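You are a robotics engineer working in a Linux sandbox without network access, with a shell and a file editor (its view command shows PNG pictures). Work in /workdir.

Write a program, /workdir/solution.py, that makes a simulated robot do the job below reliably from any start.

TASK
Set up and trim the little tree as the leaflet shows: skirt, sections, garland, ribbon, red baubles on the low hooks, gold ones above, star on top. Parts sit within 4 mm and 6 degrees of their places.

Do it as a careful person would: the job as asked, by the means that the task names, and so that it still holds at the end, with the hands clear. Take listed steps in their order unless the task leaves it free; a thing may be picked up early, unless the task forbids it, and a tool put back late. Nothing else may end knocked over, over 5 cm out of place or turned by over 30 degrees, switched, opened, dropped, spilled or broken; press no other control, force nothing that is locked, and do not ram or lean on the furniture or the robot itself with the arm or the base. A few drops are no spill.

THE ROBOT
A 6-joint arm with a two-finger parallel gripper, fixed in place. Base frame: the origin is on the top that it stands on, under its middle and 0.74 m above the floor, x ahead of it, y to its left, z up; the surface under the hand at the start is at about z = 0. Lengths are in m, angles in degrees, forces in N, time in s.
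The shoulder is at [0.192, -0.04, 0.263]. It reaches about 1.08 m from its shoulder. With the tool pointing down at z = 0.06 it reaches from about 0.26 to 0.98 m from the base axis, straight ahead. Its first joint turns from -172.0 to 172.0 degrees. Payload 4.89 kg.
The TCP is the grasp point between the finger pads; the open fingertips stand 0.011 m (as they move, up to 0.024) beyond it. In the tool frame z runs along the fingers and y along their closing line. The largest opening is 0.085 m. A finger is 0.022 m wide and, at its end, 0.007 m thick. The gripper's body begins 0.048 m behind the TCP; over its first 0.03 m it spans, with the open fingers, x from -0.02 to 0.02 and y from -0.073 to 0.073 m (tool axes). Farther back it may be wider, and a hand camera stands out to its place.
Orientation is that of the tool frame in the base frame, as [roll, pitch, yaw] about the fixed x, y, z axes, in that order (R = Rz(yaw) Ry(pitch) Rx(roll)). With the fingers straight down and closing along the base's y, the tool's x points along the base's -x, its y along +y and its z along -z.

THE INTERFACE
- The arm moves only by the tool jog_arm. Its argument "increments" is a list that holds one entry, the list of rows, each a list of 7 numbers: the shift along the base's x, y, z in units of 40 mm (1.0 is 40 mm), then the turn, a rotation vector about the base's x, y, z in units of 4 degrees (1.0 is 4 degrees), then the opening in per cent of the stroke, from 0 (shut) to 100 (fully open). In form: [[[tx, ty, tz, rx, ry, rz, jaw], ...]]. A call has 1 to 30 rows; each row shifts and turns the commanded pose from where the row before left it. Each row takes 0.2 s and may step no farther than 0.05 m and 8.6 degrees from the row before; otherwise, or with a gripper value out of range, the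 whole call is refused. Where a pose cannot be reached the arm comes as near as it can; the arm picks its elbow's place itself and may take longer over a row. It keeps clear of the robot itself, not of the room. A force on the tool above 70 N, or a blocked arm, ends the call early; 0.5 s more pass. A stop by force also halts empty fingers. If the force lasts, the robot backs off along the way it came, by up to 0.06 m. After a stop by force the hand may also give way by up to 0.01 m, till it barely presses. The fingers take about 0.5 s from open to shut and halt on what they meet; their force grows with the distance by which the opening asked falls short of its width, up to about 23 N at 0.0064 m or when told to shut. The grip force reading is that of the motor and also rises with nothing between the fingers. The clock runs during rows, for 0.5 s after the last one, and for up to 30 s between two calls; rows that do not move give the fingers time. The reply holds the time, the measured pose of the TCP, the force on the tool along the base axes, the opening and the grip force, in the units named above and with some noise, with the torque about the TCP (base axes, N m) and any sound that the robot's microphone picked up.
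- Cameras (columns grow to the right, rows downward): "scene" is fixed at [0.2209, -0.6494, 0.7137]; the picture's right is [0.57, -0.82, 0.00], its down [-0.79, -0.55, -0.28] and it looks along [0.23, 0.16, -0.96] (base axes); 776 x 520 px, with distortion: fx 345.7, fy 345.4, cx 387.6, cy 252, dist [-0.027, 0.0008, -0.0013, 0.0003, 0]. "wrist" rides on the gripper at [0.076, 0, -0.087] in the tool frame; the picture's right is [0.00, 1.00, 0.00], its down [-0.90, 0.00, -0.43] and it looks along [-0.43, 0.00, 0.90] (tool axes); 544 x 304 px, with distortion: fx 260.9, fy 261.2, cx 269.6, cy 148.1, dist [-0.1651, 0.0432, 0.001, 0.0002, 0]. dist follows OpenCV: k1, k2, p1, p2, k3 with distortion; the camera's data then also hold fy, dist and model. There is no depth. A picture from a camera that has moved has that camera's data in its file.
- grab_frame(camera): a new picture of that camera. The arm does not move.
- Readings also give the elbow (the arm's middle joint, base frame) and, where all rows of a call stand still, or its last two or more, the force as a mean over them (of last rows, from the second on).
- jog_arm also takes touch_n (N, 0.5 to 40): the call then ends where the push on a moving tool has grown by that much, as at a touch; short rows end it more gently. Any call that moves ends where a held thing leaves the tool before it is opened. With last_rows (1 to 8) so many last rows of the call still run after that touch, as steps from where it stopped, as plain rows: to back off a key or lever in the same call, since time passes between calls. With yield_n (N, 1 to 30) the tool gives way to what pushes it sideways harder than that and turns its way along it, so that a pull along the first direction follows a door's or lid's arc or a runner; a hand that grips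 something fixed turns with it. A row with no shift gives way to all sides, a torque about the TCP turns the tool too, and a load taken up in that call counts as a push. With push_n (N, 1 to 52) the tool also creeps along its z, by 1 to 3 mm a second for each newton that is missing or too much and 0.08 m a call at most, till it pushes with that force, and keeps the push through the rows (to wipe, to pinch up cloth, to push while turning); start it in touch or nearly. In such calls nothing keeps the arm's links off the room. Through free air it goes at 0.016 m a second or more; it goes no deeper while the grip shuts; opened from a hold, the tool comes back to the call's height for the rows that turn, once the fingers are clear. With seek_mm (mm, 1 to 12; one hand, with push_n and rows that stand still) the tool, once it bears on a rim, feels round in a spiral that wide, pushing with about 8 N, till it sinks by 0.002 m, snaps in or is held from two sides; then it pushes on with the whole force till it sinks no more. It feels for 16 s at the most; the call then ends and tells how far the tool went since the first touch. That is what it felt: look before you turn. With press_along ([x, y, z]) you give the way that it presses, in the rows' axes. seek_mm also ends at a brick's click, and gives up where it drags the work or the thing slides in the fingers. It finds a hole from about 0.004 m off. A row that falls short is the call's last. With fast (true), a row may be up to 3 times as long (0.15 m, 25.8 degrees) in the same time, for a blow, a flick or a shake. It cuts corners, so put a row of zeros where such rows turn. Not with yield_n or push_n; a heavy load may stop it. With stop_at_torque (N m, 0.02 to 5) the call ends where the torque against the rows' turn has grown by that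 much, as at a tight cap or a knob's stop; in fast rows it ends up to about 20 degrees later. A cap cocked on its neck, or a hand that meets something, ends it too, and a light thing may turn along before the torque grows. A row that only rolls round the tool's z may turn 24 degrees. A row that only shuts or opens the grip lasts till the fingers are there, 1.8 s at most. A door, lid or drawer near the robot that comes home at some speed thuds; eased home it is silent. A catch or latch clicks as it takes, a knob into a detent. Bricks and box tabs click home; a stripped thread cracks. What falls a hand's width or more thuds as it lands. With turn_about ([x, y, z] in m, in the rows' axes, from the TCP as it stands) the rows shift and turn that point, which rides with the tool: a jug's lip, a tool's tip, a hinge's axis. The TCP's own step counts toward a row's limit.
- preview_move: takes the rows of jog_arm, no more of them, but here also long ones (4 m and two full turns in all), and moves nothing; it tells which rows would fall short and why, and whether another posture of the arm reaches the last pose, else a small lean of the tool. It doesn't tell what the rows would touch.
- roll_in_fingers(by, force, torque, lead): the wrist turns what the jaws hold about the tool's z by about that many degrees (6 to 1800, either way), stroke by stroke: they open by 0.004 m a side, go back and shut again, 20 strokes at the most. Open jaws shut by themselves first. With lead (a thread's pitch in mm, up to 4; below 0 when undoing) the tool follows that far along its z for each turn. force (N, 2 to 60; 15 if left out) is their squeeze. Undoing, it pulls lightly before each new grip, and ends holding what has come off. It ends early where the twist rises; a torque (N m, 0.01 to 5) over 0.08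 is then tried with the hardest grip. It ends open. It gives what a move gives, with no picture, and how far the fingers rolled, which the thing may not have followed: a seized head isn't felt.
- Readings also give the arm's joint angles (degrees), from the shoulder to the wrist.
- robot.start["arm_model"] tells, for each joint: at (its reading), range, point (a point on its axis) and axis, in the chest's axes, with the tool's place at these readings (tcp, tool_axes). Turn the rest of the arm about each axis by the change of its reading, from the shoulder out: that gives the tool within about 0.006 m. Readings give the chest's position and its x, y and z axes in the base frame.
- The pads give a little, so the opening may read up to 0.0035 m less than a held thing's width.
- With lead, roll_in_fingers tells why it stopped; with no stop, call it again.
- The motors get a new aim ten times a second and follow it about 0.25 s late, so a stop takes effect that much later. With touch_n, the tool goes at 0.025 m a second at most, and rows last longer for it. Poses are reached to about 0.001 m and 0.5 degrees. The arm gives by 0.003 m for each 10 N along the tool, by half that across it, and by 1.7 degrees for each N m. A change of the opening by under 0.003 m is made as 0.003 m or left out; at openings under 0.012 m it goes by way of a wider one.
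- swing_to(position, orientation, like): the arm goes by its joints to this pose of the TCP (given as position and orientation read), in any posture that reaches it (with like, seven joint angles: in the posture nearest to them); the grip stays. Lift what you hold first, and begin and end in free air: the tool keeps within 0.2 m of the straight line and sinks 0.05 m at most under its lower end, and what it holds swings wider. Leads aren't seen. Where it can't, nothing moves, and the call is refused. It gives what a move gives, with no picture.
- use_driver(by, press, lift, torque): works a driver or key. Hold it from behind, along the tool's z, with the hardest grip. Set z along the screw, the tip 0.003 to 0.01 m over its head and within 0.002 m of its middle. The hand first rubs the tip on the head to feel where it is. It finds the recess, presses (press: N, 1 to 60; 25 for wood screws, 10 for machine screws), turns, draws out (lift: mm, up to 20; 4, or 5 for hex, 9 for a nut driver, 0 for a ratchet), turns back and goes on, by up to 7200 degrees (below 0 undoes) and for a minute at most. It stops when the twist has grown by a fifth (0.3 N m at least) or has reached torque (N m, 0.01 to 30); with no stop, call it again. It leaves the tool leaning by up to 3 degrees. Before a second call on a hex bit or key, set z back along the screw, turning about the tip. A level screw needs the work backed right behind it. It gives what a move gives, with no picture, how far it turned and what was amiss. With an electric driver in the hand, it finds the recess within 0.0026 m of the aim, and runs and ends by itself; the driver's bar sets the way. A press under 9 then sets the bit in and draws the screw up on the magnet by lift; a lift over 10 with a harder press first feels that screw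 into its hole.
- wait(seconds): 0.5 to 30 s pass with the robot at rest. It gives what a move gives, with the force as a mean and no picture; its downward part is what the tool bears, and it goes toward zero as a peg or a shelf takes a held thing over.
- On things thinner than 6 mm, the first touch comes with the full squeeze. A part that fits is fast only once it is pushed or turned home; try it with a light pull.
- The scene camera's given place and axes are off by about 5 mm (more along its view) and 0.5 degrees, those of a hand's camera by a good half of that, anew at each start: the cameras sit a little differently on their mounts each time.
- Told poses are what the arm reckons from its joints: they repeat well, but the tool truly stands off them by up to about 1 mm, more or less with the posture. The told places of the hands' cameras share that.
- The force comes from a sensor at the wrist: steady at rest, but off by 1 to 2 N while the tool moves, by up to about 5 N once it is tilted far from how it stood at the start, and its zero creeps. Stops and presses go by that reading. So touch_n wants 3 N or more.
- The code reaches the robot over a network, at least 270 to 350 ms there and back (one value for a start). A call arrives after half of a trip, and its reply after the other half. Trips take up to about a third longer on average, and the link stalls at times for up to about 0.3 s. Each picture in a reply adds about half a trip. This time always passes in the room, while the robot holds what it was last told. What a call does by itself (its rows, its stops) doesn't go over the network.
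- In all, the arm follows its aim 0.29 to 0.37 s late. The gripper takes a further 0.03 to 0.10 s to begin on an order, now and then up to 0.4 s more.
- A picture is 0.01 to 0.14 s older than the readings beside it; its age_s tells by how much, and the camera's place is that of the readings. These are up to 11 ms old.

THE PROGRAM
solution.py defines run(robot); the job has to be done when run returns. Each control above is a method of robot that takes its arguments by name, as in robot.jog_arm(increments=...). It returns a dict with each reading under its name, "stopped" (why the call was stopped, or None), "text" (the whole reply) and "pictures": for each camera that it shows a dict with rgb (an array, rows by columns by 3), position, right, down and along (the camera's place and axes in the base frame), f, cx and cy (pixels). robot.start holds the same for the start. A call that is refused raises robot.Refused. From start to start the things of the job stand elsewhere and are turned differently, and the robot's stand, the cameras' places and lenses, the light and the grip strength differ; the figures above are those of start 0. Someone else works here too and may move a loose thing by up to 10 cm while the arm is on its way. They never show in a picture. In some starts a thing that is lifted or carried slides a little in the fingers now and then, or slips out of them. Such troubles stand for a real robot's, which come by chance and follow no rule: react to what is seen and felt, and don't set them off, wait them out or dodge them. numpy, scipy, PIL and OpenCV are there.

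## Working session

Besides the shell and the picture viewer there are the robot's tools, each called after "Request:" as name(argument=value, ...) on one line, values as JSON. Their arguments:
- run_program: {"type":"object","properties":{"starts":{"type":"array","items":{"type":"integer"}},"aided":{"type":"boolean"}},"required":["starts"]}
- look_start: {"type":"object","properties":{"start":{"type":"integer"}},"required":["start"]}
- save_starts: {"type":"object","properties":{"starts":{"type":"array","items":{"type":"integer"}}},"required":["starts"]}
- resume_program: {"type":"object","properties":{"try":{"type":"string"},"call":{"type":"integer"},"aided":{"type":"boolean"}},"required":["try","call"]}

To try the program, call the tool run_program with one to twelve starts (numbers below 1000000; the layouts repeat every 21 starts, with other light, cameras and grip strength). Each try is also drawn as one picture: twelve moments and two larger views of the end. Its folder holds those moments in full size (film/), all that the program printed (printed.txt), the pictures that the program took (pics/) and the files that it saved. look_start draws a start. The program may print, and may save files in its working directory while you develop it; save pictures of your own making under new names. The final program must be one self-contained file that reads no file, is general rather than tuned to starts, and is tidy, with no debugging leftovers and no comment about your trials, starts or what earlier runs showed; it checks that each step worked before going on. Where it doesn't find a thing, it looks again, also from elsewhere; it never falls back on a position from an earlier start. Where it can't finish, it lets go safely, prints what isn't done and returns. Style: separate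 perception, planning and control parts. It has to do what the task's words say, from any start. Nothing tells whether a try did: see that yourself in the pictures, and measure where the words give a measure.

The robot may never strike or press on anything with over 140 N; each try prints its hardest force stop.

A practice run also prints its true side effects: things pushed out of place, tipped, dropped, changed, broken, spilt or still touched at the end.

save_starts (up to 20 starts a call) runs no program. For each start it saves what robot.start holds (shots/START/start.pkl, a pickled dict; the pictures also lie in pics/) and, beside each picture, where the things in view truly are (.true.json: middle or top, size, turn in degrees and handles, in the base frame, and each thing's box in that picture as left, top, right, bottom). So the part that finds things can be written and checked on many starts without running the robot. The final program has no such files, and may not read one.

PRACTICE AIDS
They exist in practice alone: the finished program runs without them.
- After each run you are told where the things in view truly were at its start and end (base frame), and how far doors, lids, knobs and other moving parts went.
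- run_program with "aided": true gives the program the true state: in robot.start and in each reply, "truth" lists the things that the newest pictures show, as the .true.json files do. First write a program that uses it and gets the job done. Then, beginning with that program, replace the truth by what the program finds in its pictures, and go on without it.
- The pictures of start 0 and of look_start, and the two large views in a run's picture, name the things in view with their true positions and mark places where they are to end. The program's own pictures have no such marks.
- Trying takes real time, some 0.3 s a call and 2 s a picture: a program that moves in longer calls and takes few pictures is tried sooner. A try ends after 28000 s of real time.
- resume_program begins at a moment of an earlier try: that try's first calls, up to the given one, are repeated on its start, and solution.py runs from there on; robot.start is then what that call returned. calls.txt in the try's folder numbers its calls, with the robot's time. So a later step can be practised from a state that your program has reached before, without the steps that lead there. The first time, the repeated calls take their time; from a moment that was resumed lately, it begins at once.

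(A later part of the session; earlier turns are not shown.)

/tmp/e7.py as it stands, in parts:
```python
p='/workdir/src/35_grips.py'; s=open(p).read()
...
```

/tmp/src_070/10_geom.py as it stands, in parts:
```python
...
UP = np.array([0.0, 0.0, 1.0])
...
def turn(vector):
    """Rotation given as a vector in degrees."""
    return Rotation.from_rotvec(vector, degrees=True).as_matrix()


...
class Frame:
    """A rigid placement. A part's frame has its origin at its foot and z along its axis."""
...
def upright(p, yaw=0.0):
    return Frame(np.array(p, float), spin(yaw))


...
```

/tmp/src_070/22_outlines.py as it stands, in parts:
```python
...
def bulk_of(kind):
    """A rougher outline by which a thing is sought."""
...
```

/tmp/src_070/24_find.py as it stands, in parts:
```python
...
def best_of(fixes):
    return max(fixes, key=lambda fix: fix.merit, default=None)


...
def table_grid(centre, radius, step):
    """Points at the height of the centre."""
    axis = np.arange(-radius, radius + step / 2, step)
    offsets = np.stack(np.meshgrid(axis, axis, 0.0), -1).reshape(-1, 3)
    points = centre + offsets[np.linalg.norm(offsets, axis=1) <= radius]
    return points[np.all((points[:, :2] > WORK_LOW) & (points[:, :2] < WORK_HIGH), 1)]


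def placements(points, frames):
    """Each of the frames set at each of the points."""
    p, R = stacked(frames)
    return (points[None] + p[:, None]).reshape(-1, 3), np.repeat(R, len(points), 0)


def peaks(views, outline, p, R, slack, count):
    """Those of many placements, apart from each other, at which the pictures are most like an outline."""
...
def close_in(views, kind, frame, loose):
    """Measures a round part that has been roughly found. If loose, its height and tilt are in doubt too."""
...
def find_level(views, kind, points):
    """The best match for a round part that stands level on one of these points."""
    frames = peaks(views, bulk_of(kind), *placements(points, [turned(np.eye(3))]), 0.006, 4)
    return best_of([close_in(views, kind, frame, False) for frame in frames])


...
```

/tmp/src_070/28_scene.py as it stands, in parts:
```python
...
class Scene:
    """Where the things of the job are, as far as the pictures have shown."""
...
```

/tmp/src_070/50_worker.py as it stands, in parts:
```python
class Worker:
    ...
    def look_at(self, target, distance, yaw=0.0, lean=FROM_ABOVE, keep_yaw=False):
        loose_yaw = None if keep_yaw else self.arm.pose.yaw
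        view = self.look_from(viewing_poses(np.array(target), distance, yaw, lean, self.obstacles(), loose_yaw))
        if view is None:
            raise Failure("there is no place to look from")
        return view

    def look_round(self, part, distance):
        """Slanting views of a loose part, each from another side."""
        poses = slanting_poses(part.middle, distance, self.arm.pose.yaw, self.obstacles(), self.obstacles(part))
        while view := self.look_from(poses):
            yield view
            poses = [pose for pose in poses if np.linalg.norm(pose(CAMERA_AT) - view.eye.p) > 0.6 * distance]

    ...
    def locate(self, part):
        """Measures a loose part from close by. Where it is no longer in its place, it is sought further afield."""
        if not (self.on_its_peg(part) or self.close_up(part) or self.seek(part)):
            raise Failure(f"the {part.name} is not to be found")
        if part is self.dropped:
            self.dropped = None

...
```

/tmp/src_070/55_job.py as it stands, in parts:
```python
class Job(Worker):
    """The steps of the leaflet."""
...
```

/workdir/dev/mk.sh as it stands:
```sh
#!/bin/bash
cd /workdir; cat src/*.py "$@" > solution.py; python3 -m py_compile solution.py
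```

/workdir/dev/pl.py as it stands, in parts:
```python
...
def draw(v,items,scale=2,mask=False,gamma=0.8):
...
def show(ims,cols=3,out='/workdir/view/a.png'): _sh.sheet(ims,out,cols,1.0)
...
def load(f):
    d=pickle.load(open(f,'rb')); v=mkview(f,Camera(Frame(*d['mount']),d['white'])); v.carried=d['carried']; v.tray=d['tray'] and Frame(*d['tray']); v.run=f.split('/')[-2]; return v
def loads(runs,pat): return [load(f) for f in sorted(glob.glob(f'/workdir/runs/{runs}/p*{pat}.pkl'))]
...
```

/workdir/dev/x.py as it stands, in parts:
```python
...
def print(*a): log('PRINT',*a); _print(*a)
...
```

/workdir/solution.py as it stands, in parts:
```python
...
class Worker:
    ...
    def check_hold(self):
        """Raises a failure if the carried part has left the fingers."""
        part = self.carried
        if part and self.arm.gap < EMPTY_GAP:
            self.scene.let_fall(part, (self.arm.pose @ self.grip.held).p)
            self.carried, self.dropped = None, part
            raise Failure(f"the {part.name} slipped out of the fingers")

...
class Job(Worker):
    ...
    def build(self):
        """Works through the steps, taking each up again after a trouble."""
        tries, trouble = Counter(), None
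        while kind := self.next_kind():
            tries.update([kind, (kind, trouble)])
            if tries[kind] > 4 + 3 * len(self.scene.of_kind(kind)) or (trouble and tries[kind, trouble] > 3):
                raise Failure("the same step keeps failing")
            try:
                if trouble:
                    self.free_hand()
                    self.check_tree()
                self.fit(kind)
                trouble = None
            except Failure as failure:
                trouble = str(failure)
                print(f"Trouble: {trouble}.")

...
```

View /workdir/view/a.png

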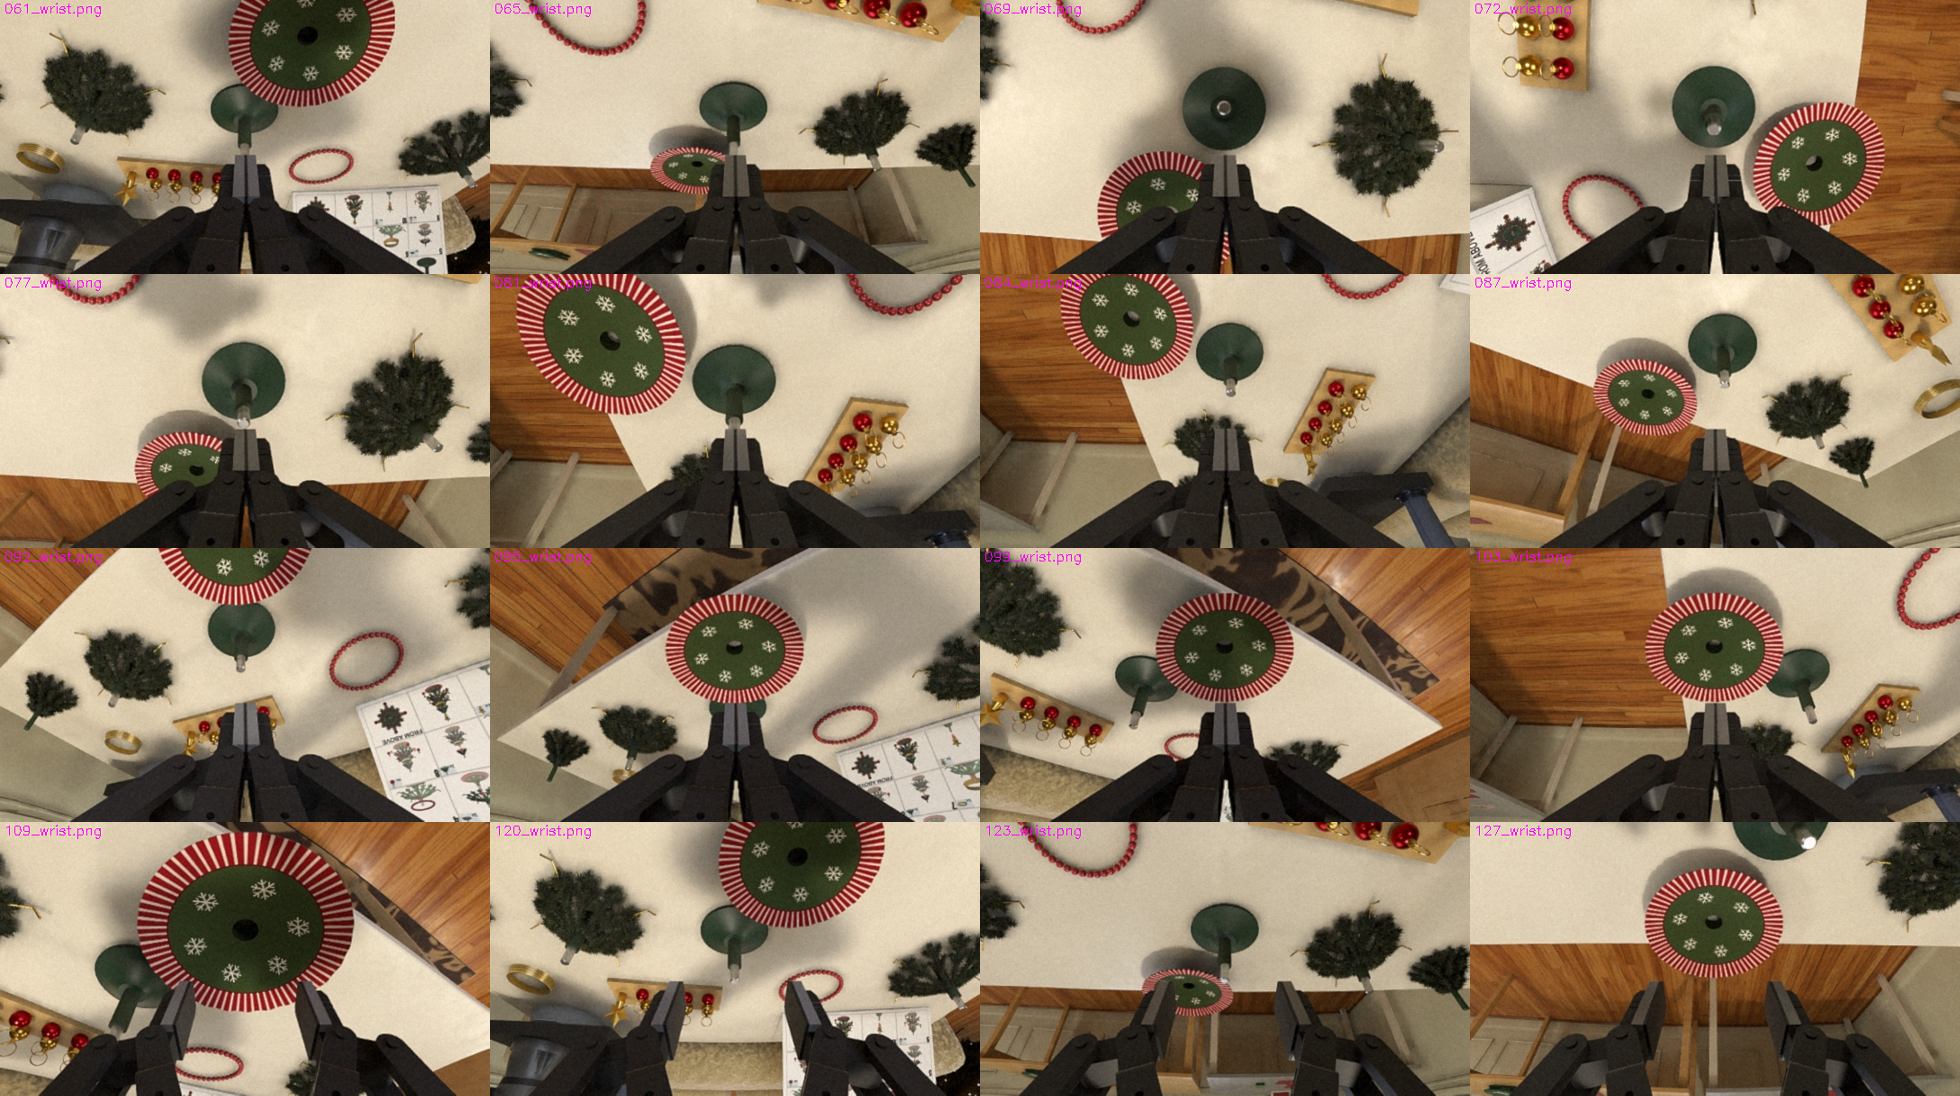

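```bash
cd /workdir; for d in runs/0[3-7]*_start*; do f=$d/printed.txt; [ -f $f ] || continue; if grep -q "by the test\|TEST\|_force\|forced" $d/solution.py; then h=H; else h=-; fi; if ! grep -q "The tree is set up" $f; then echo "$h $(basename $d) | $(grep Trouble $f | sed 's/Trouble: //; s/ out of the fingers//' | uniq | head -4 | tr '\n' ' ' | cut -c1-190) | $(tail -1 $f | cut -c1-50)"; fi; done | grep -v "04[456]_"; echo; for k in skirt ribbon garland; do echo $k $(grep -l "the $k slipped" runs/*/printed.txt | grep -v "04[456]_" | wc -l); done; ls -d runs/0[2-7]*_start* | grep -v "04[456]_" | wc -l
```

```text
H 030_start35 |  | grasp_force: 
H 031_start35 |  | [0.2465, -0.3523, 0.0601] [-178.4, 27.6, 177.4] [-
H 032_start30 | the red bauble 1 slipped. there is no place to look from.  | Not in place: red bauble 1, red bauble 4, gold bau
H 032_start35 | the hand was held up on its way. the hand met something on its way to the red bauble 2. there is no way to grip the red bauble 2.  | Not in place: red bauble 1, red bauble 2, red baub
H 032_start37 | the red bauble 2 slipped. there is no way to grip the red bauble 2.  | Not in place: red bauble 2, red bauble 4, gold bau
H 032_start39 | the red bauble 2 slipped. the gold bauble 2 slipped. the star slipped. there is no way to grip the star.  | Not in place: star.
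H 033_start55 | the hand was held up on its way. the hand met something on its way to the red bauble 3.  | Not in place: red bauble 3, gold bauble 1, gold ba
H 033_start56 | the red bauble 2 slipped. the red bauble 4 slipped. the hand was held up on its way. there is no place to look from.  | Not in place: red bauble 1, red bauble 2, red baub
H 034_start56 |  | fwd [[ -41.673   54.579  111.2    181.494  155.352
H 035_start55 |  | fwd [[-98.355  26.786 157.418 210.875  76.8   -32.
H 036_start51 |  | fwd [[-71.503  50.729 148.947 236.863 108.266  24.
H 037_start0 |  | 
H 038_start51 | the star does not slide home. the gold bauble 1 is not in its place. the hand met something on its way to the gold bauble 1. the red bauble 3 is not in its place.  | Not in place: gold bauble 3, star.
H 043_start100 | the red bauble 2 slipped. the red bauble 2 cannot be made out.  | Not in place: red bauble 1, red bauble 2, red baub
H 043_start96 | the large section slipped. the red bauble 4 slipped. the gold bauble 1 slipped. there is no way to grip the gold bauble 1.  | Not in place: gold bauble 1, star.
H 043_start97 | the red bauble 3 has shifted in the fingers. the gold bauble 1 slipped. there is no way to grip the gold bauble 1.  | Not in place: gold bauble 1, star.
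H 043_start98 | the red bauble 3 slipped. the gold bauble 3 slipped. there is no place to look from.  | Not in place: gold bauble 1, gold bauble 2, gold b
H 043_start99 | the red bauble 4 slipped. the red bauble 1 is not in its place. the gold bauble 2 slipped. the star slipped.  | Not in place: star.
H 047_start1 |  | 
H 047_start2 |  | 
H 047_start3 | Trouble the small section slipped Trouble the small section is not to be found  | Fail the small section is not to be found
H 048_start3 |  | 
H 048_start4 |  | 
H 050_start117 | the ribbon slipped. the ribbon is not to be found.  | Not in place: small section, ribbon, red bauble 1,
H 050_start119 | the ribbon slipped. the red bauble 3 slipped. the red bauble 3 is not to be found.  | Not in place: red bauble 1, red bauble 2, red baub
H 050_start121 | the red bauble 3 slipped. the gold bauble 2 has shifted in the fingers. there is no way to grip the star.  | Trouble: there is no way to grip the star.
H 051_start139 | the skirt slipped. the hand met something on its way to the red bauble 1.  | Not in place: red bauble 1, gold bauble 1, gold ba
- 053_start0 |  | 
- 057_start2121 |  | chest axes: [[1.0, 0.0, 0.0], [0.0, 1.0, 0.0], [0.
- 059_start3001 | there is no way to grip the red bauble 1.  | Not in place: red bauble 1, gold bauble 1, gold ba
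H 060_start3 |  | Not in place: middle section, small section, garla
H 061_start10 | the red bauble 4 slipped. the hand was held up on its way. there is no place to look from. the red bauble 1 is not in its place.  | Not in place: red bauble 1, red bauble 4, gold bau
H 061_start17 | the stand cannot be measured.  | Not in place: skirt, stand, large section, middle 
H 062_start1 |  | Not in place: small section, ribbon, red bauble 1,
H 063_start1 |  | Not in place: middle section, small section, garla
- 064_start3019 | the middle section slipped. there is no way to grip the middle section.  | Not in place: middle section, small section, ribbo
H 065_start2 | the skirt was dropped by the test. the large section was dropped by the test. the middle section was dropped by the test. the small section was dropped by the test.  | Not in place: star.
H 065_start3019 | the skirt was dropped by the test. the large section was dropped by the test. the middle section was dropped by the test. the small section was dropped by the test.  | Not in place: small section, red bauble 1, red bau
H 065_start8 | the skirt was dropped by the test. the large section was dropped by the test. the middle section was dropped by the test. the small section was dropped by the test.  | Not in place: star.
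H 066_start2 |  | Not in place: red bauble 1, red bauble 2, red baub
H 066_start3013 |  | Not in place: red bauble 1, red bauble 2, red baub
H 066_start3016 |  | Not in place: red bauble 1, red bauble 2, red baub
H 066_start3019 | the ribbon slipped.  | Not in place: red bauble 1, red bauble 2, red baub
H 066_start5 |  | Not in place: red bauble 1, red bauble 2, red baub
H 066_start8 |  | Not in place: red bauble 1, red bauble 2, red baub
H 067_start2 | the skirt was dropped by the test. the large section was dropped by the test. the garland slipped. there is no way to grip the garland.  | Not in place: middle section, small section, garla
H 067_start3014 | the middle section was dropped by the test. there is no place to look from. there is no way to grip the garland.  | Not in place: middle section, small section, garla
H 067_start3018 | the middle section was dropped by the test. there is no place to look from. there is no way to grip the garland.  | Not in place: middle section, small section, garla
H 067_start3019 | the skirt was dropped by the test. the large section slipped. the large section was dropped by the test. the middle section was dropped by the test.  | Not in place: red bauble 1, red bauble 2, red baub
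H 067_start3021 | the middle section was dropped by the test. there is no way to grip the middle section. the middle section is not where it was. there is no way to grip the middle section.  | Not in place: middle section, small section, ribbo
H 067_start8 | the skirt was dropped by the test. the large section was dropped by the test. the middle section was dropped by the test. the small section was dropped by the test.  | Not in place: red bauble 1, red bauble 2, red baub
H 068_start2 |  | Not in place: middle section, small section, ribbo
H 069_start3014 | the middle section was dropped by the test. the garland is not in its place. there is no way to grip the middle section. the middle section is not where it was.  | Not in place: middle section, small section, ribbo
H 069_start3018 | the middle section was dropped by the test. the fingers missed the middle section. the middle section is not where it was. the hand was held up on its way.  | Not in place: middle section, small section, ribbo
H 069_start3019 | the skirt was dropped by the test. the large section slipped. the large section was dropped by the test. the middle section was dropped by the test.  | Not in place: red bauble 1, red bauble 2, red baub
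- 070_start3030 | the skirt slipped. the fingers missed the skirt.  | Not in place: skirt, large section, middle section

skirt 7
ribbon 15
garland 8
208
```

```bash
cd /workdir; cat src/20_view.py; sed -n 48,72p runs/070_start3030/calls.txt
```

```text
# ======================================================================================
# Perception
# ======================================================================================

DARK, LIGHT, RED, GOLD = range(4)        # the colour cues of a picture


@dataclass
class Camera:
    """What is known of the wrist camera beyond its data: how it sits on its mount, and its colour cast."""
    mount: Frame = Frame(np.zeros(3))
    white: np.ndarray = None


@dataclass(frozen=True)
class Outline:
    """Points of a thing, in its own frame, at which pictures show an edge or a wire."""
    points: np.ndarray
    tangents: np.ndarray
    inward: np.ndarray     # towards the coloured side; zero where that is on the tangent's left
    blunt: np.ndarray      # sine of half the angle between the faces that meet there
    radius: np.ndarray     # of the rounded body about the point
    cue: np.ndarray
    wire: np.ndarray       # true where the body is seen as one thin line

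    def __add__(self, other):
        return Outline(*map(np.concatenate, zip(vars(self).values(), vars(other).values())))

    def __getitem__(self, which):
        return Outline(*(column[which] for column in vars(self).values()))

    def moved(self, frame):
        return replace(self, points=frame(self.points), tangents=self.tangents @ frame.R.T, inward=self.inward @ frame.R.T)


def edge(points, tangents, cue, radius=0.0, inward=np.zeros(3), blunt=0.0, wire=False):
    points, tangents, inward = np.broadcast_arrays(np.asarray(points, float), unit(np.asarray(tangents, float)), inward)
    inward = unit(inward - np.sum(inward * tangents, 1, keepdims=True) * tangents) if inward.any() else inward
    return Outline(points, tangents, inward, *(np.full(len(points), v) for v in (blunt, radius, cue, wire)))


def line(a, b, count, cue, **options):
    return edge(np.linspace(a, b, 2 * count + 1)[1::2], np.subtract(b, a), cue, **options)


def circle(r, z, count, cue, inward=(0.0, 0.0), **options):
    """A level circle; inward is given as radius and height."""
    around = np.linspace(0, 360, count, endpoint=False)
    return edge(r * heading(around) + z * UP, heading(around + 90), cue,
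                inward=inward[0] * heading(around) + inward[1] * UP, **options)


def both_sides(outline):
    return outline + replace(outline, tangents=-outline.tangents)


def ball(centre, radius, count, cue):
    return edge([centre], all_round(count), cue, radius)


def around(outline, count):
    """An outline repeated evenly about the vertical."""
    return reduce(Outline.__add__, [outline.moved(turned(spin(360 * k / count))) for k in range(count)])


class View:
    """One picture of the wrist camera."""
    CONTRAST = 0.1         # of a cue across an edge that counts as seen

    def __init__(self, picture, hand, gap, camera):
        self.data, self.hand, self.gap, self.camera = picture, hand, gap, camera
        self.told = Frame(np.array(picture["position"], float),
                          np.column_stack([picture[axis] for axis in ("right", "down", "along")]))
        self.rgb = cv2.GaussianBlur(picture["rgb"].astype(np.float32), (0, 0), 0.6)
        if camera.white is None:
            camera.white = self.table_colour()
        r, g, b = np.moveaxis(self.rgb / camera.white.astype(np.float32), 2, 0)
        light = 0.5 * np.log(r + 60)
        gold = 1.4 * (np.minimum(1.5 * g - 0.5 * r, 2.2 * r - 1.2 * g) - b - 3) / (g + b + 45)
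        self.cues = np.stack([-light, light, (r - g) / (r + g + 30), np.maximum(gold, -0.05)])
        self.cues[:, self.finger_mask(gap)] = np.nan

    @property
    def eye(self):
        return self.told @ self.camera.mount

    def table_colour(self):
        """The hue of the pale, unclipped pixels, most of which show the table."""
        pixels = self.rgb.reshape(-1, 3)
        pale = pixels[(pixels.min(1) > 0.6 * pixels.max(1)) & (pixels.max(1) < 248) & (pixels.min(1) > 90)]
        return np.median(pale / pale.mean(1, keepdims=True), 0) if len(pale) > 500 else np.ones(3)

    def finger_mask(self, gap):
        mask = np.max([self.silhouette((self.eye.inverse() @ self.hand)(corners)) for corners in finger_blocks(gap)], 0)
        return cv2.dilate(mask, np.ones((3, 3), np.uint8)) > 0

    def silhouette(self, points):
        """Marks the pixels that the hull of these points, given in the camera's frame, covers."""
        hull = cv2.convexHull(np.round(self.pixels(points)).astype(np.int32))
        return cv2.fillConvexPoly(np.zeros(self.rgb.shape[:2], np.uint8), hull, 1)

    def without(self, parts):
        """The same view with the bodies of these parts blanked out; of a section only its darkness."""
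        view = copy(self)
        view.cues = self.cues.copy()
        for part in parts:
            spheres = body_spheres(part.kind)[:, None]
            points = (self.eye.inverse() @ part.frame)(spheres[..., :3] + (spheres[..., 3:] + 0.002) * all_round(60))
            if len(ahead := points[points[..., 2] > 0.02]):
                view.cues[DARK if part.kind in SECTIONS else slice(None), self.silhouette(ahead) > 0] = np.nan
        return view

    def pixels(self, points):
        """Where points, given in the camera's frame, appear."""
        data = self.data
        k1, k2, p1, p2, k3 = data.get("dist", np.zeros(5))
        depth = np.maximum(points[..., 2], 1e-3)
        x, y = points[..., 0] / depth, points[..., 1] / depth
        r2 = np.minimum(x * x + y * y, 3.0)
        scale = 1 + r2 * (k1 + r2 * (k2 + r2 * k3))
        u = x * scale + 2 * p1 * x * y + p2 * (r2 + 2 * x * x)
        v = y * scale + 2 * p2 * x * y + p1 * (r2 + 2 * y * y)
        return np.stack([data["f"] * u + data["cx"], data.get("fy", data["f"]) * v + data["cy"]], -1)

    def rays(self, pixels):
        """The directions, in the base frame, in which these pixels look."""
        points = np.column_stack([np.zeros((len(pixels), 2)), np.ones(len(pixels))])
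        for _ in range(20):
            points[:, :2] += (pixels - self.pixels(points)) / self.data["f"]
        return unit(points) @ self.eye.R.T

    def sample(self, cue, pixels):
        """Cue values at these pixels; NaN outside the picture and on the fingers."""
        where = [np.broadcast_to(cue, pixels.shape[:-1]), pixels[..., 1], pixels[..., 0]]
        return ndimage.map_coordinates(self.cues, where, order=1, cval=np.nan)

    def contour(self, outline, p, R):
        """For placements in the camera's frame: the contour's points, their pixels, and the outward pixels per metre."""
        back = np.swapaxes(R, -1, -2)
        points = outline.points @ back + p[..., None, :]
        out = np.cross(outline.tangents @ back, points)
        out /= np.linalg.norm(out, axis=-1, keepdims=True) + 1e-12
        facing = np.sum(out * (outline.inward @ back), -1)
        out[facing > 0] *= -1
        points = points + out * np.where(outline.wire, 0, outline.radius)[:, None]
        pixels = self.pixels(points)
        outward = (self.pixels(points + 1e-4 * out) - pixels) / 1e-4 + 1e-9
        pixels[np.abs(facing) < outline.blunt] = -1e4
        return points, pixels, outward

    def contrast(self, outline, pixels, outward, span, shifts):
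        """How well the picture shows each point, compared across span pixels, at these shifts outwards."""
        normals = unit(outward)[..., None, :]
        centres = pixels[..., None, :] + shifts[:, None] * normals
        half_width = (np.linalg.norm(outward, axis=-1) * outline.radius * outline.wire)[..., None]
        across = (half_width + np.asarray(span)[..., None])[..., None] * normals
        inner, outer = (self.sample(outline.cue[:, None], centres + side * across) for side in (-1, 1))
        if not outline.wire.any():
            return inner - outer
        ridge = self.sample(outline.cue[:, None], centres) - np.maximum(inner, outer)
        return np.where(outline.wire[:, None], ridge / np.clip(half_width / 2.5, 0.3, 1), inner - outer)

    def scores(self, outline, p, R, slack):
        """For many placements that may be off by slack: the summed likeness of the points in view, and their number."""
        eye = self.eye
        _, pixels, outward = self.contour(outline, (p - eye.p) @ eye.R, eye.R.T @ R)
        shifts = np.array([-1.2, 0.0, 1.2] if np.any(outline.wire & (outline.radius < 0.002)) else [0.0])
        contrast = self.contrast(outline, pixels, outward, 1.5 + slack * np.linalg.norm(outward, axis=-1), shifts).max(-1)
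        return np.nansum(np.clip(contrast / (2 * self.CONTRAST), -0.5, 1), -1), np.isfinite(contrast).sum(-1)

    def edges(self, outline, frame, reach):
        """Seeks each point's edge across the contour of a thing placed in the camera's frame, within reach pixels."""
        points, pixels, outward = self.contour(outline, frame.p, frame.R)
        shifts = np.arange(-1.5 * reach - 1, 1.5 * reach + 1.1, 0.5)
        contrast = self.contrast(outline, pixels, outward, 1.5, shifts)
        in_view = np.isfinite(contrast[:, np.abs(shifts) <= 1.5]).all(1)
        before, peak, after = contrast[:, :-2], contrast[:, 1:-1], contrast[:, 2:]
        merit = np.where((peak > before) & (peak >= after), peak, 0) * np.exp(-0.5 * (shifts[1:-1] / reach) ** 2)
        best = np.arange(len(points)), merit.argmax(1)
        found = in_view & (merit[best] > 0)
        before, peak, after = before[best][found], peak[best][found], after[best][found]
        shift = shifts[1:-1][best[1]][found] + 0.25 * (after - before) / (2 * peak - before - after)
        normals = unit(outward[found])
        return Edges(frame.inverse()(points[found]), pixels[found] + shift[:, None] * normals, normals,
                     np.tanh(np.maximum(peak / self.CONTRAST - 0.3, 0) / 1.5),
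                     (np.eye(4)[outline.cue] * ~outline.wire[:, None])[found], int(in_view.sum()))


@dataclass(frozen=True)
class Edges:
    points: np.ndarray     # in the thing's frame
    pixels: np.ndarray     # where their edges were found
    normals: np.ndarray
    weights: np.ndarray
    bleeds: np.ndarray     # marks the cue whose bleeding across edges shifts them
    sought: int


def adjust(sightings, placements, doubt, reach, start=0.0):
    """Fits outlines to pictures.

    sightings are pairs of view and outline; placements(x) gives the frame of each in its camera.
    doubt tells how far each unknown may be from zero. Returns the unknowns, and for each sighting
    how many points were found in their places and how many were in view.
    """
    n, bleeding = len(doubt), 0.5
    x = np.append(start / doubt, np.zeros(4))

    def misses(x):
        return np.concatenate([np.sum((view.pixels(frame(e.points)) - e.pixels) * e.normals, 1) + e.bleeds @ x[n:] * bleeding
                               for (view, _), frame, e in zip(sightings, placements(x[:n] * doubt), edges)])

    for reach in np.append(np.geomspace(max(reach, 1.5), 1.5, 4), 1.5):
        edges = [view.edges(outline, frame, reach) for (view, outline), frame in zip(sightings, placements(x[:n] * doubt))]
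        miss, strength = misses(x), np.concatenate([e.weights for e in edges])
        slope = np.column_stack([(misses(x + 0.01 * axis) - miss) / 0.01 for axis in np.eye(len(x))])
        step = np.zeros(len(x))
        for scale in np.geomspace(reach, reach / 3, 5):
            weight = 2 * strength / (1 + ((miss + slope @ step) / scale) ** 2) ** 2
            normal = slope.T @ (weight[:, None] * slope) + np.eye(len(x))
            step = -np.linalg.solve(normal, slope.T @ (weight * miss) + x)
        x = x + step
    hits = np.split(strength * (np.abs(miss + slope @ step) < 1.2), np.cumsum([len(e.weights) for e in edges])[:-1])
    counts = np.array([(hit.sum(), e.sought) for hit, e in zip(hits, edges)])
    return x[:n] * doubt, counts


def nudge(x):
    """A small displacement: three shifts and three turns."""
    return Frame(np.array(x[:3], float), turn(x[3:]))
48 129.3 s grab_frame
49 129.9 s preview_move
50 136.4 s jog_arm
51 136.7 s grab_frame
52 152.5 s preview_move
53 155.4 s jog_arm
54 155.7 s grab_frame
55 156.3 s preview_move
56 160.4 s jog_arm
57 160.7 s grab_frame
58 161.3 s preview_move
59 165.5 s jog_arm
60 166.8 s wait
61 167.1 s grab_frame
62 167.7 s preview_move
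63 171.8 s jog_arm
64 172.1 s grab_frame
65 173.0 s preview_move
66 175.1 s jog_arm
67 175.4 s grab_frame
68 175.9 s preview_move
69 179.1 s jog_arm
70 179.4 s grab_frame
71 179.9 s preview_move
72 186.9 s jog_arm
```

```bash
cd /workdir; cat > /tmp/inv.py <<'E'

_cal=calibrate
def calibrate(s): return _cal([x for x in s if x[0].kind!='skirt'])
_kit=Scene.spot_kit
def _spot_kit(self,views):
    sk=self.parts['skirt']; sk.frame=upright([0.45,-0.56,0.0]); sk.fitted=True
    r=_kit(self,views); sk.fitted=False; sk.astray=True
    return r
Scene.spot_kit=_spot_kit
Job.ORDER=Job.ORDER[:2]
E
cat > /tmp/stop.py <<'E'
def _st(self,part):
    self.locate(part)
    views=list(islice(self.look_round(part,0.29),4))
    for yaw in (0,90,180):
        self.look_at(part.middle,0.2,yaw,55)
    raise RuntimeError('stop')
Job.stack=_st
E
dev/mk.sh dev/x.py /tmp/inv.py /tmp/stop.py; sed -n 36,47p runs/070_start3030/calls.txt
```

```text
36 107.3 s jog_arm
37 111.0 s jog_arm
38 112.6 s jog_arm
39 117.0 s jog_arm
40 117.2 s grab_frame
41 118.0 s preview_move
42 120.3 s jog_arm
43 121.6 s wait
44 122.1 s preview_move
45 124.8 s jog_arm
46 125.2 s preview_move
47 129.0 s jog_arm
```

Request:
resume_program(try="070_start3030", call=50, aided=true)

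```text
start 3030: the program crashed; ended at 501 s after 162 calls; force stops 0; side effects: none; picture: runs/071_start3030/film.png
truly, at the start (base frame, m): little tree stand middle [0.376, -0.493, 0.047], turned 108.0 degrees; large tree section middle [0.278, -0.919, 0.047], turned 76.0 degrees; small tree section middle [0.461, -0.059, 0.05], turned 81.0 degrees; wired bead garland middle [0.207, -0.656, 0.005], turned 91.0 degrees; middle tree section middle [0.412, -0.275, 0.044], turned 95.0 degrees; wired ribbon hoop middle [0.239, -0.039, 0.009], turned 93.0 degrees; star topper middle [0.195, -0.249, 0.049], turned 83.0 degrees; little tree skirt middle [0.417, -0.667, 0.022], turned 86.0 degrees; bauble holder middle [0.182, -0.344, 0.014], turned 83.0 degrees
truly, at the end (base frame, m): little tree stand middle [0.376, -0.493, 0.047], turned 108.0 degrees; large tree section middle [0.278, -0.919, 0.047], turned 76.0 degrees; small tree section middle [0.461, -0.059, 0.05], turned 81.0 degrees; middle tree section middle [0.412, -0.275, 0.044], turned 95.0 degrees; wired ribbon hoop middle [0.239, -0.039, 0.009], turned 93.0 degrees; star topper middle [0.195, -0.249, 0.049], turned 83.0 degrees; little tree skirt middle [0.508, -0.562, 0.022], turned -167.0 degrees; bauble holder middle [0.182, -0.344, 0.014], turned 83.0 degrees
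Trouble: the skirt is not to be found.
Traceback (most recent call last):
  File "solution.py", line 2614, in run
    try: _run(robot)
         ~~~~^^^^^^^
  File "solution.py", line 2536, in run
    job.build()
    ~~~~~~~~~^^
  File "solution.py", line 2277, in build
    self.fit(kind)
    ~~~~~~~~^^^^^^
  File "solution.py", line 2581, in wrapped
    r=f(*a,**k)
  File "solution.py", line 2289, in fit
    self.stack(part)
    ~~~~~~~~~~^^^^^^
  File "solution.py", line 2634, in _st
    raise RuntimeError('stop')
RuntimeError: stop
```

```bash
cd /workdir; awk '/== skirt/{f=1} f' runs/071_start3030/log.txt | cut -c1-150 | head -90; cat > /tmp/a.py <<'E'
exec(open('/workdir/dev/pl.py').read())
vs=loads('071_start3030','*')[-6:]
show([draw(v,[],scale=1.2) for v in vs],3)
print([t for t in vs[0].truth if 'skirt' in t['name']])
E
python3 /tmp/a.py
```

```text
== skirt t 199.5 cpu 26
  # p010_skirt_locate_sight t 224.9 hand [ 0.406 -0.634  0.183] [-120.   20.   -0.]
  # p011_skirt_locate_sight t 229.1 hand [ 0.365 -0.56   0.183] [180.  20.  -0.]
  # p012_skirt_locate_sight t 238.7 hand [ 0.51  -0.621  0.183] [-45.  20.   0.]
     fix skirt !!NO 0.20/294 [ 0.5281 -0.5509  0.0049] yaw -0.1 tilt 5.1 err 20 9 5 y0 tilt 5/180 
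  # p013_skirt_locate_sight t 247.9 hand [ 0.407 -0.485  0.183] [120.  20.   0.]
  # p014_skirt_locate_sight t 253.1 hand [ 0.532 -0.538  0.183] [15. 20. -0.]
     fix skirt !!NO 0.16/506 [ 0.5271 -0.5515  0.0058] yaw -0.1 tilt 5.0 err 18 9 6 y-0 tilt 5/180 
  # p015_skirt_seek_searches t 259.6 hand [ 0.586 -0.523  0.25 ] [15. 20.  0.]
  # p016_skirt_seek_searches t 263.5 hand [ 0.487 -0.425  0.25 ] [75. 20.  0.]
     fix skirt OK 0.46/240 [ 0.5081 -0.5618  0.0241] yaw 0.0 tilt 0.3 err 0 0 24 y0 tilt 0/180 
  # p017_skirt_seek_sight t 269.0 hand [ 0.531 -0.48   0.206] [75. 20.  0.]
  # p018_skirt_seek_sight t 273.2 hand [ 0.448 -0.501  0.207] [135.  20.   0.]
  # p019_skirt_seek_sight t 279.0 hand [ 0.591 -0.54   0.207] [15. 20. -0.]
     fix skirt !!NO 0.18/357 [ 0.5095 -0.5857 -0.0022] yaw -0.3 tilt 8.9 err 4 -21 -2 y-0 tilt 9/180 
  # p020_skirt_seek_sight t 285.4 hand [ 0.568 -0.623  0.208] [-45.  20.  -0.]
  # p021_skirt_seek_sight t 295.1 hand [ 0.425 -0.584  0.207] [-165.   20.    0.]
     fix skirt !!NO 0.14/596 [ 0.5243 -0.5704  0.0027] yaw 0.2 tilt 4.9 err 15 -7 3 y-0 tilt 5/180 
     fix skirt !!NO 0.37/114 [ 0.224  -0.6357  0.008 ] yaw -0.0 tilt 1.1 err -284 -73 8 y0 tilt 1/180 
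  # p022_skirt_searches_overview t 306.0 hand [ 0.246 -0.8    0.366] [180.  -0.   0.]
  # p023_skirt_searches_overview t 310.2 hand [ 0.311 -0.45   0.375] [180. -10.  -0.]
  # p024_skirt_searches_overview t 314.6 hand [ 0.311 -0.1    0.374] [180. -10.   0.]
     fix skirt !!NO 0.31/250 [ 0.5197 -0.5865  0.    ] yaw 0.0 tilt 0.0 err 12 -24 0 y0 tilt 0/180 
  # p025_skirt_searches_overview t 322.7 hand [ 0.2   -0.716  0.366] [90. -0.  0.]
  # p026_skirt_searches_overview t 326.7 hand [ 0.2   -0.43   0.375] [ 90. -10.  -0.]
  # p027_skirt_searches_overview t 331.2 hand [ 0.2   -0.081  0.374] [ 90. -10.   0.]
     fix skirt OK 0.48/173 [ 0.5258 -0.5713  0.    ] yaw -0.0 tilt 0.0 err 18 -9 0 y-0 tilt 0/180 
  # p028_skirt_seek_sight t 338.5 hand [ 0.525 -0.487  0.183] [90. 20. -0.]
  # p029_skirt_seek_sight t 342.5 hand [ 0.6   -0.528  0.183] [30. 20.  0.]
  # p030_skirt_seek_sight t 348.1 hand [ 0.452 -0.529  0.183] [150.  20.   0.]
     fix skirt !!NO 0.17/349 [ 0.5203 -0.5753  0.0024] yaw 0.1 tilt 5.1 err 11 -12 2 y0 tilt 5/180 
  # p031_skirt_seek_sight t 354.5 hand [ 0.452 -0.614  0.183] [-150.   20.   -0.]
  # p032_skirt_seek_sight t 358.9 hand [ 0.548 -0.653  0.183] [-75.  20.  -0.]
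     fix skirt !!NO 0.13/576 [ 0.5138 -0.5852 -0.0018] yaw -0.2 tilt 6.4 err 6 -21 -2 y0 tilt 6/180 
     fix skirt !!NO 0.24/190 [ 0.5442 -0.5842 -0.0052] yaw 0.9 tilt 15.2 err 41 -25 -6 y0 tilt 15/180 
  # p033_skirt_searches_overview t 368.0 hand [ 0.45  -0.754  0.372] [-90. -20.   0.]
  # p034_skirt_searches_overview t 372.0 hand [ 0.45  -0.469  0.375] [-90. -10.   0.]
  # p035_skirt_searches_overview t 376.3 hand [ 0.45  -0.12   0.375] [-90. -10.   0.]
     fix skirt !!NO 0.17/120 [ 0.3782 -0.5081 -0.0012] yaw 0.2 tilt 5.9 err -131 56 -1 y-0 tilt 6/180 
PRINT Trouble: the skirt is not to be found.
     jog {'touch_n': 10} t 381.5 [0.4499, -0.1192, 0.4147] left [ 0.4 -0.4  0.1] F [-0.9, 0.0, -0.1] gap 0.0 None
  # p036_skirt_build_check_tree t 391.9 hand [ 0.522 -0.493  0.211] [ 0. 25.  0.]
  # p037_skirt_build_check_tree t 400.4 hand [ 0.23  -0.493  0.211] [-180.   25.    0.]
     fix stand OK 0.63/120 [ 0.3752 -0.4929 -0.    ] yaw 0.0 tilt 0.0 err -1 0 -0 y0 tilt 0/0 
== skirt t 400.4 cpu 74
  # p038_skirt_locate_sight t 418.3 hand [ 0.365 -0.56   0.183] [-180.   20.    0.]
  # p039_skirt_locate_sight t 422.4 hand [ 0.407 -0.486  0.183] [120.  20.  -0.]
  # p040_skirt_locate_sight t 428.1 hand [ 0.407 -0.634  0.183] [-120.   20.    0.]
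     fix skirt OK 0.48/279 [ 0.5084 -0.5616  0.0243] yaw -0.0 tilt 0.2 err 1 0 24 y0 tilt 0/180 
  # p041_skirt_locate_sight t 433.2 hand [ 0.466 -0.635  0.207] [-120.   20.   -0.]
  # p042_skirt_locate_sight t 437.2 hand [ 0.423 -0.562  0.207] [-180.   20.   -0.]
  # p043_skirt_locate_sight t 446.8 hand [ 0.569 -0.622  0.207] [-45.  20.  -0.]
     fix skirt OK 0.49/352 [ 0.5079 -0.5617  0.0244] yaw -0.0 tilt 0.4 err -0 0 24 y0 tilt 0/180 
  # p044_skirt_fit__st t 451.7 hand [ 0.567 -0.62   0.205] [-45.  20.  -0.]
  # p045_skirt_fit__st t 463.1 hand [ 0.487 -0.642  0.204] [-105.   20.    0.]
  # p046_skirt_fit__st t 472.8 hand [ 0.589 -0.54   0.205] [15. 20. -0.]
  # p047_skirt_fit__st t 480.0 hand [ 0.428 -0.584  0.204] [-165.   20.    0.]
  # p048_skirt_fit__st t 487.8 hand [ 0.573 -0.562  0.116] [ 0. 45. -0.]
  # p049_skirt_fit__st t 492.9 hand [ 0.508 -0.483  0.102] [90. 55. -0.]
  # p050_skirt_fit__st t 500.6 hand [ 0.442 -0.562  0.115] [-180.   45.    0.]
Traceback (most recent call last):
  File "solution.py", line 2614, in run
    try: _run(robot)
         ~~~~^^^^^^^
  File "solution.py", line 2536, in run
    job.build()
    ~~~~~~~~~^^
  File "solution.py", line 2277, in build
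    self.fit(kind)
    ~~~~~~~~^^^^^^
  File "solution.py", line 2581, in wrapped
    r=f(*a,**k)
  File "solution.py", line 2289, in fit
    self.stack(part)
    ~~~~~~~~~~^^^^^^
  File "solution.py", line 2634, in _st
    raise RuntimeError('stop')
RuntimeError: stop

FINAL bauble tilts []
END t 500.6 cpu 94
[{'name': 'little tree skirt', 'centre': [0.508, -0.562, 0.022], 'size': [0.17, 0.166, 0.044], 'yaw': -167.0, 'tilt': 180, 'foot_top_z': [0.0, 0.044]}]
```

View /workdir/view/a.png

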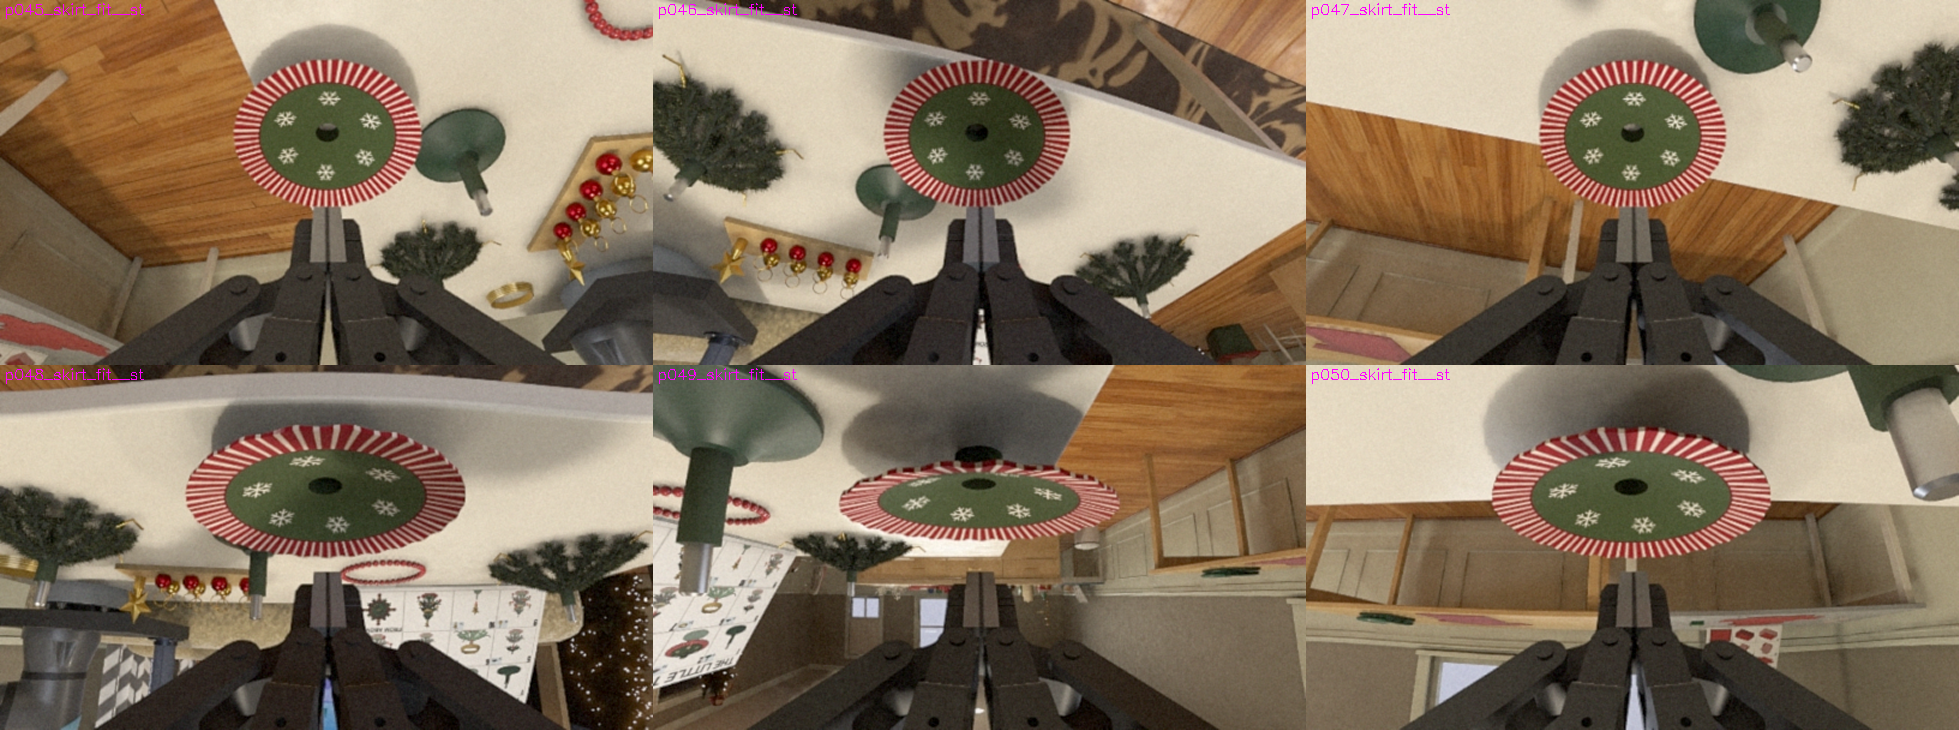

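```bash
cd /workdir; cat > /tmp/a.py <<'E'
exec(open('/workdir/dev/pl.py').read())
def L(run,ns): return [load(glob.glob(f'/workdir/runs/{run}/p{n:03d}*')[0]) for n in ns]
INV=Frame(0.044*UP,turn([180,0,0]))
def inv(views,points):
    frames = peaks(views, bulk_of('skirt'), *placements(points, [INV]), 0.006, 2)
    return best_of([close_in(views,'skirt',f,True) for f in frames])
for ns,c in (((10,11,12),(0.45,-0.56)),((15,16),(0.45,-0.56)),((17,18,19),(0.508,-0.562)),((22,23,24),(0.45,-0.56)),((28,29,30),(0.52,-0.57)),((38,39,40),(0.45,-0.56)),((41,42,43),(0.508,-0.562))):
    vs=L('071_start3030',ns); t=time.time()
    f=inv(vs,table_grid(np.array([*c,0]),0.13,0.006))
    print(ns,f and ('%.2f/%.0f merit %.2f'%(f.share,f.sought,f.merit),f.frame.p,f.frame.tilt),time.time()-t)
import re
for d in sorted(glob.glob('/workdir/runs/0[3-6]*')):
    fs=sorted(glob.glob(d+'/p*_skirt_locate_sight.pkl'))
    if len(fs)>=4:
        try: vs=[load(f) for f in fs[1:4]]
        except Exception as e: continue
        T=[t for t in vs[0].truth if 'skirt' in t['name']]
        if not T: continue
        c=np.array([*T[0]['centre'][:2],0]); pts=table_grid(c,0.13,0.006)
        f=inv(vs,pts); g=find_level(vs,'skirt',pts); g=g and close_in(vs,'skirt',g.frame,True)
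        print(d.split('/')[-1],'tilt',T[0]['tilt'],'inv',f and '%.2f z%.3f'%(f.merit,f.frame.p[2]),'up',g and '%.2f'%g.merit)
E
python3 /tmp/a.py
```

```text
(10, 11, 12) ('0.52/314 merit 0.49', array([ 0.5082, -0.5614,  0.0476]), 179.63326720519166) 0.5578949451446533
(15, 16) ('0.61/239 merit 0.56', array([ 0.508 , -0.5619,  0.047 ]), 179.27749819980528) 0.3629128932952881
(17, 18, 19) ('0.57/346 merit 0.54', array([ 0.5081, -0.5618,  0.0474]), 179.6604156704749) 0.552668571472168
(22, 23, 24) ('0.54/261 merit 0.50', array([ 0.5064, -0.5617,  0.047 ]), 179.65024020051567) 0.510021448135376
(28, 29, 30) ('0.54/327 merit 0.51', array([ 0.508 , -0.5617,  0.0478]), 179.72442800778512) 0.5490720272064209
(38, 39, 40) ('0.48/295 merit 0.45', array([ 0.5086, -0.5616,  0.0472]), 179.78382576377575) 0.5673167705535889
(41, 42, 43) ('0.58/345 merit 0.54', array([ 0.508 , -0.5615,  0.0472]), 179.4966809227728) 0.528134822845459
039_start67 tilt 0 inv 0.41 z0.023 up 0.69
044_start104 tilt 0 inv 0.42 z0.022 up 0.72
044_start105 tilt 0 inv 0.44 z0.023 up 0.75
045_start106 tilt 0 inv 0.44 z0.022 up 0.74
045_start107 tilt 0 inv 0.43 z0.023 up 0.76
045_start108 tilt 0 inv 0.42 z0.022 up 0.75
045_start109 tilt 0 inv 0.43 z0.022 up 0.74
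045_start110 tilt 0 inv 0.42 z0.022 up 0.73
045_start111 tilt 5 inv 0.42 z0.029 up 0.68
046_start112 tilt 0 inv 0.43 z0.022 up 0.74
046_start113 tilt 0 inv 0.23 z0.034 up 0.78
051_start137 tilt 0 inv 0.43 z0.023 up 0.73
051_start139 tilt 0 inv 0.43 z0.022 up 0.74
051_start142 tilt 0 inv 0.19 z0.040 up 0.74
055_start150 tilt 0 inv 0.23 z0.025 up 0.75
055_start155 tilt 0 inv 0.44 z0.022 up 0.73
065_start2 tilt 0 inv 0.16 z0.036 up 0.65
065_start3019 tilt 0 inv 0.20 z0.032 up 0.60
065_start5 tilt 0 inv 0.37 z0.023 up 0.55
065_start8 tilt 0 inv 0.39 z0.024 up 0.60
```

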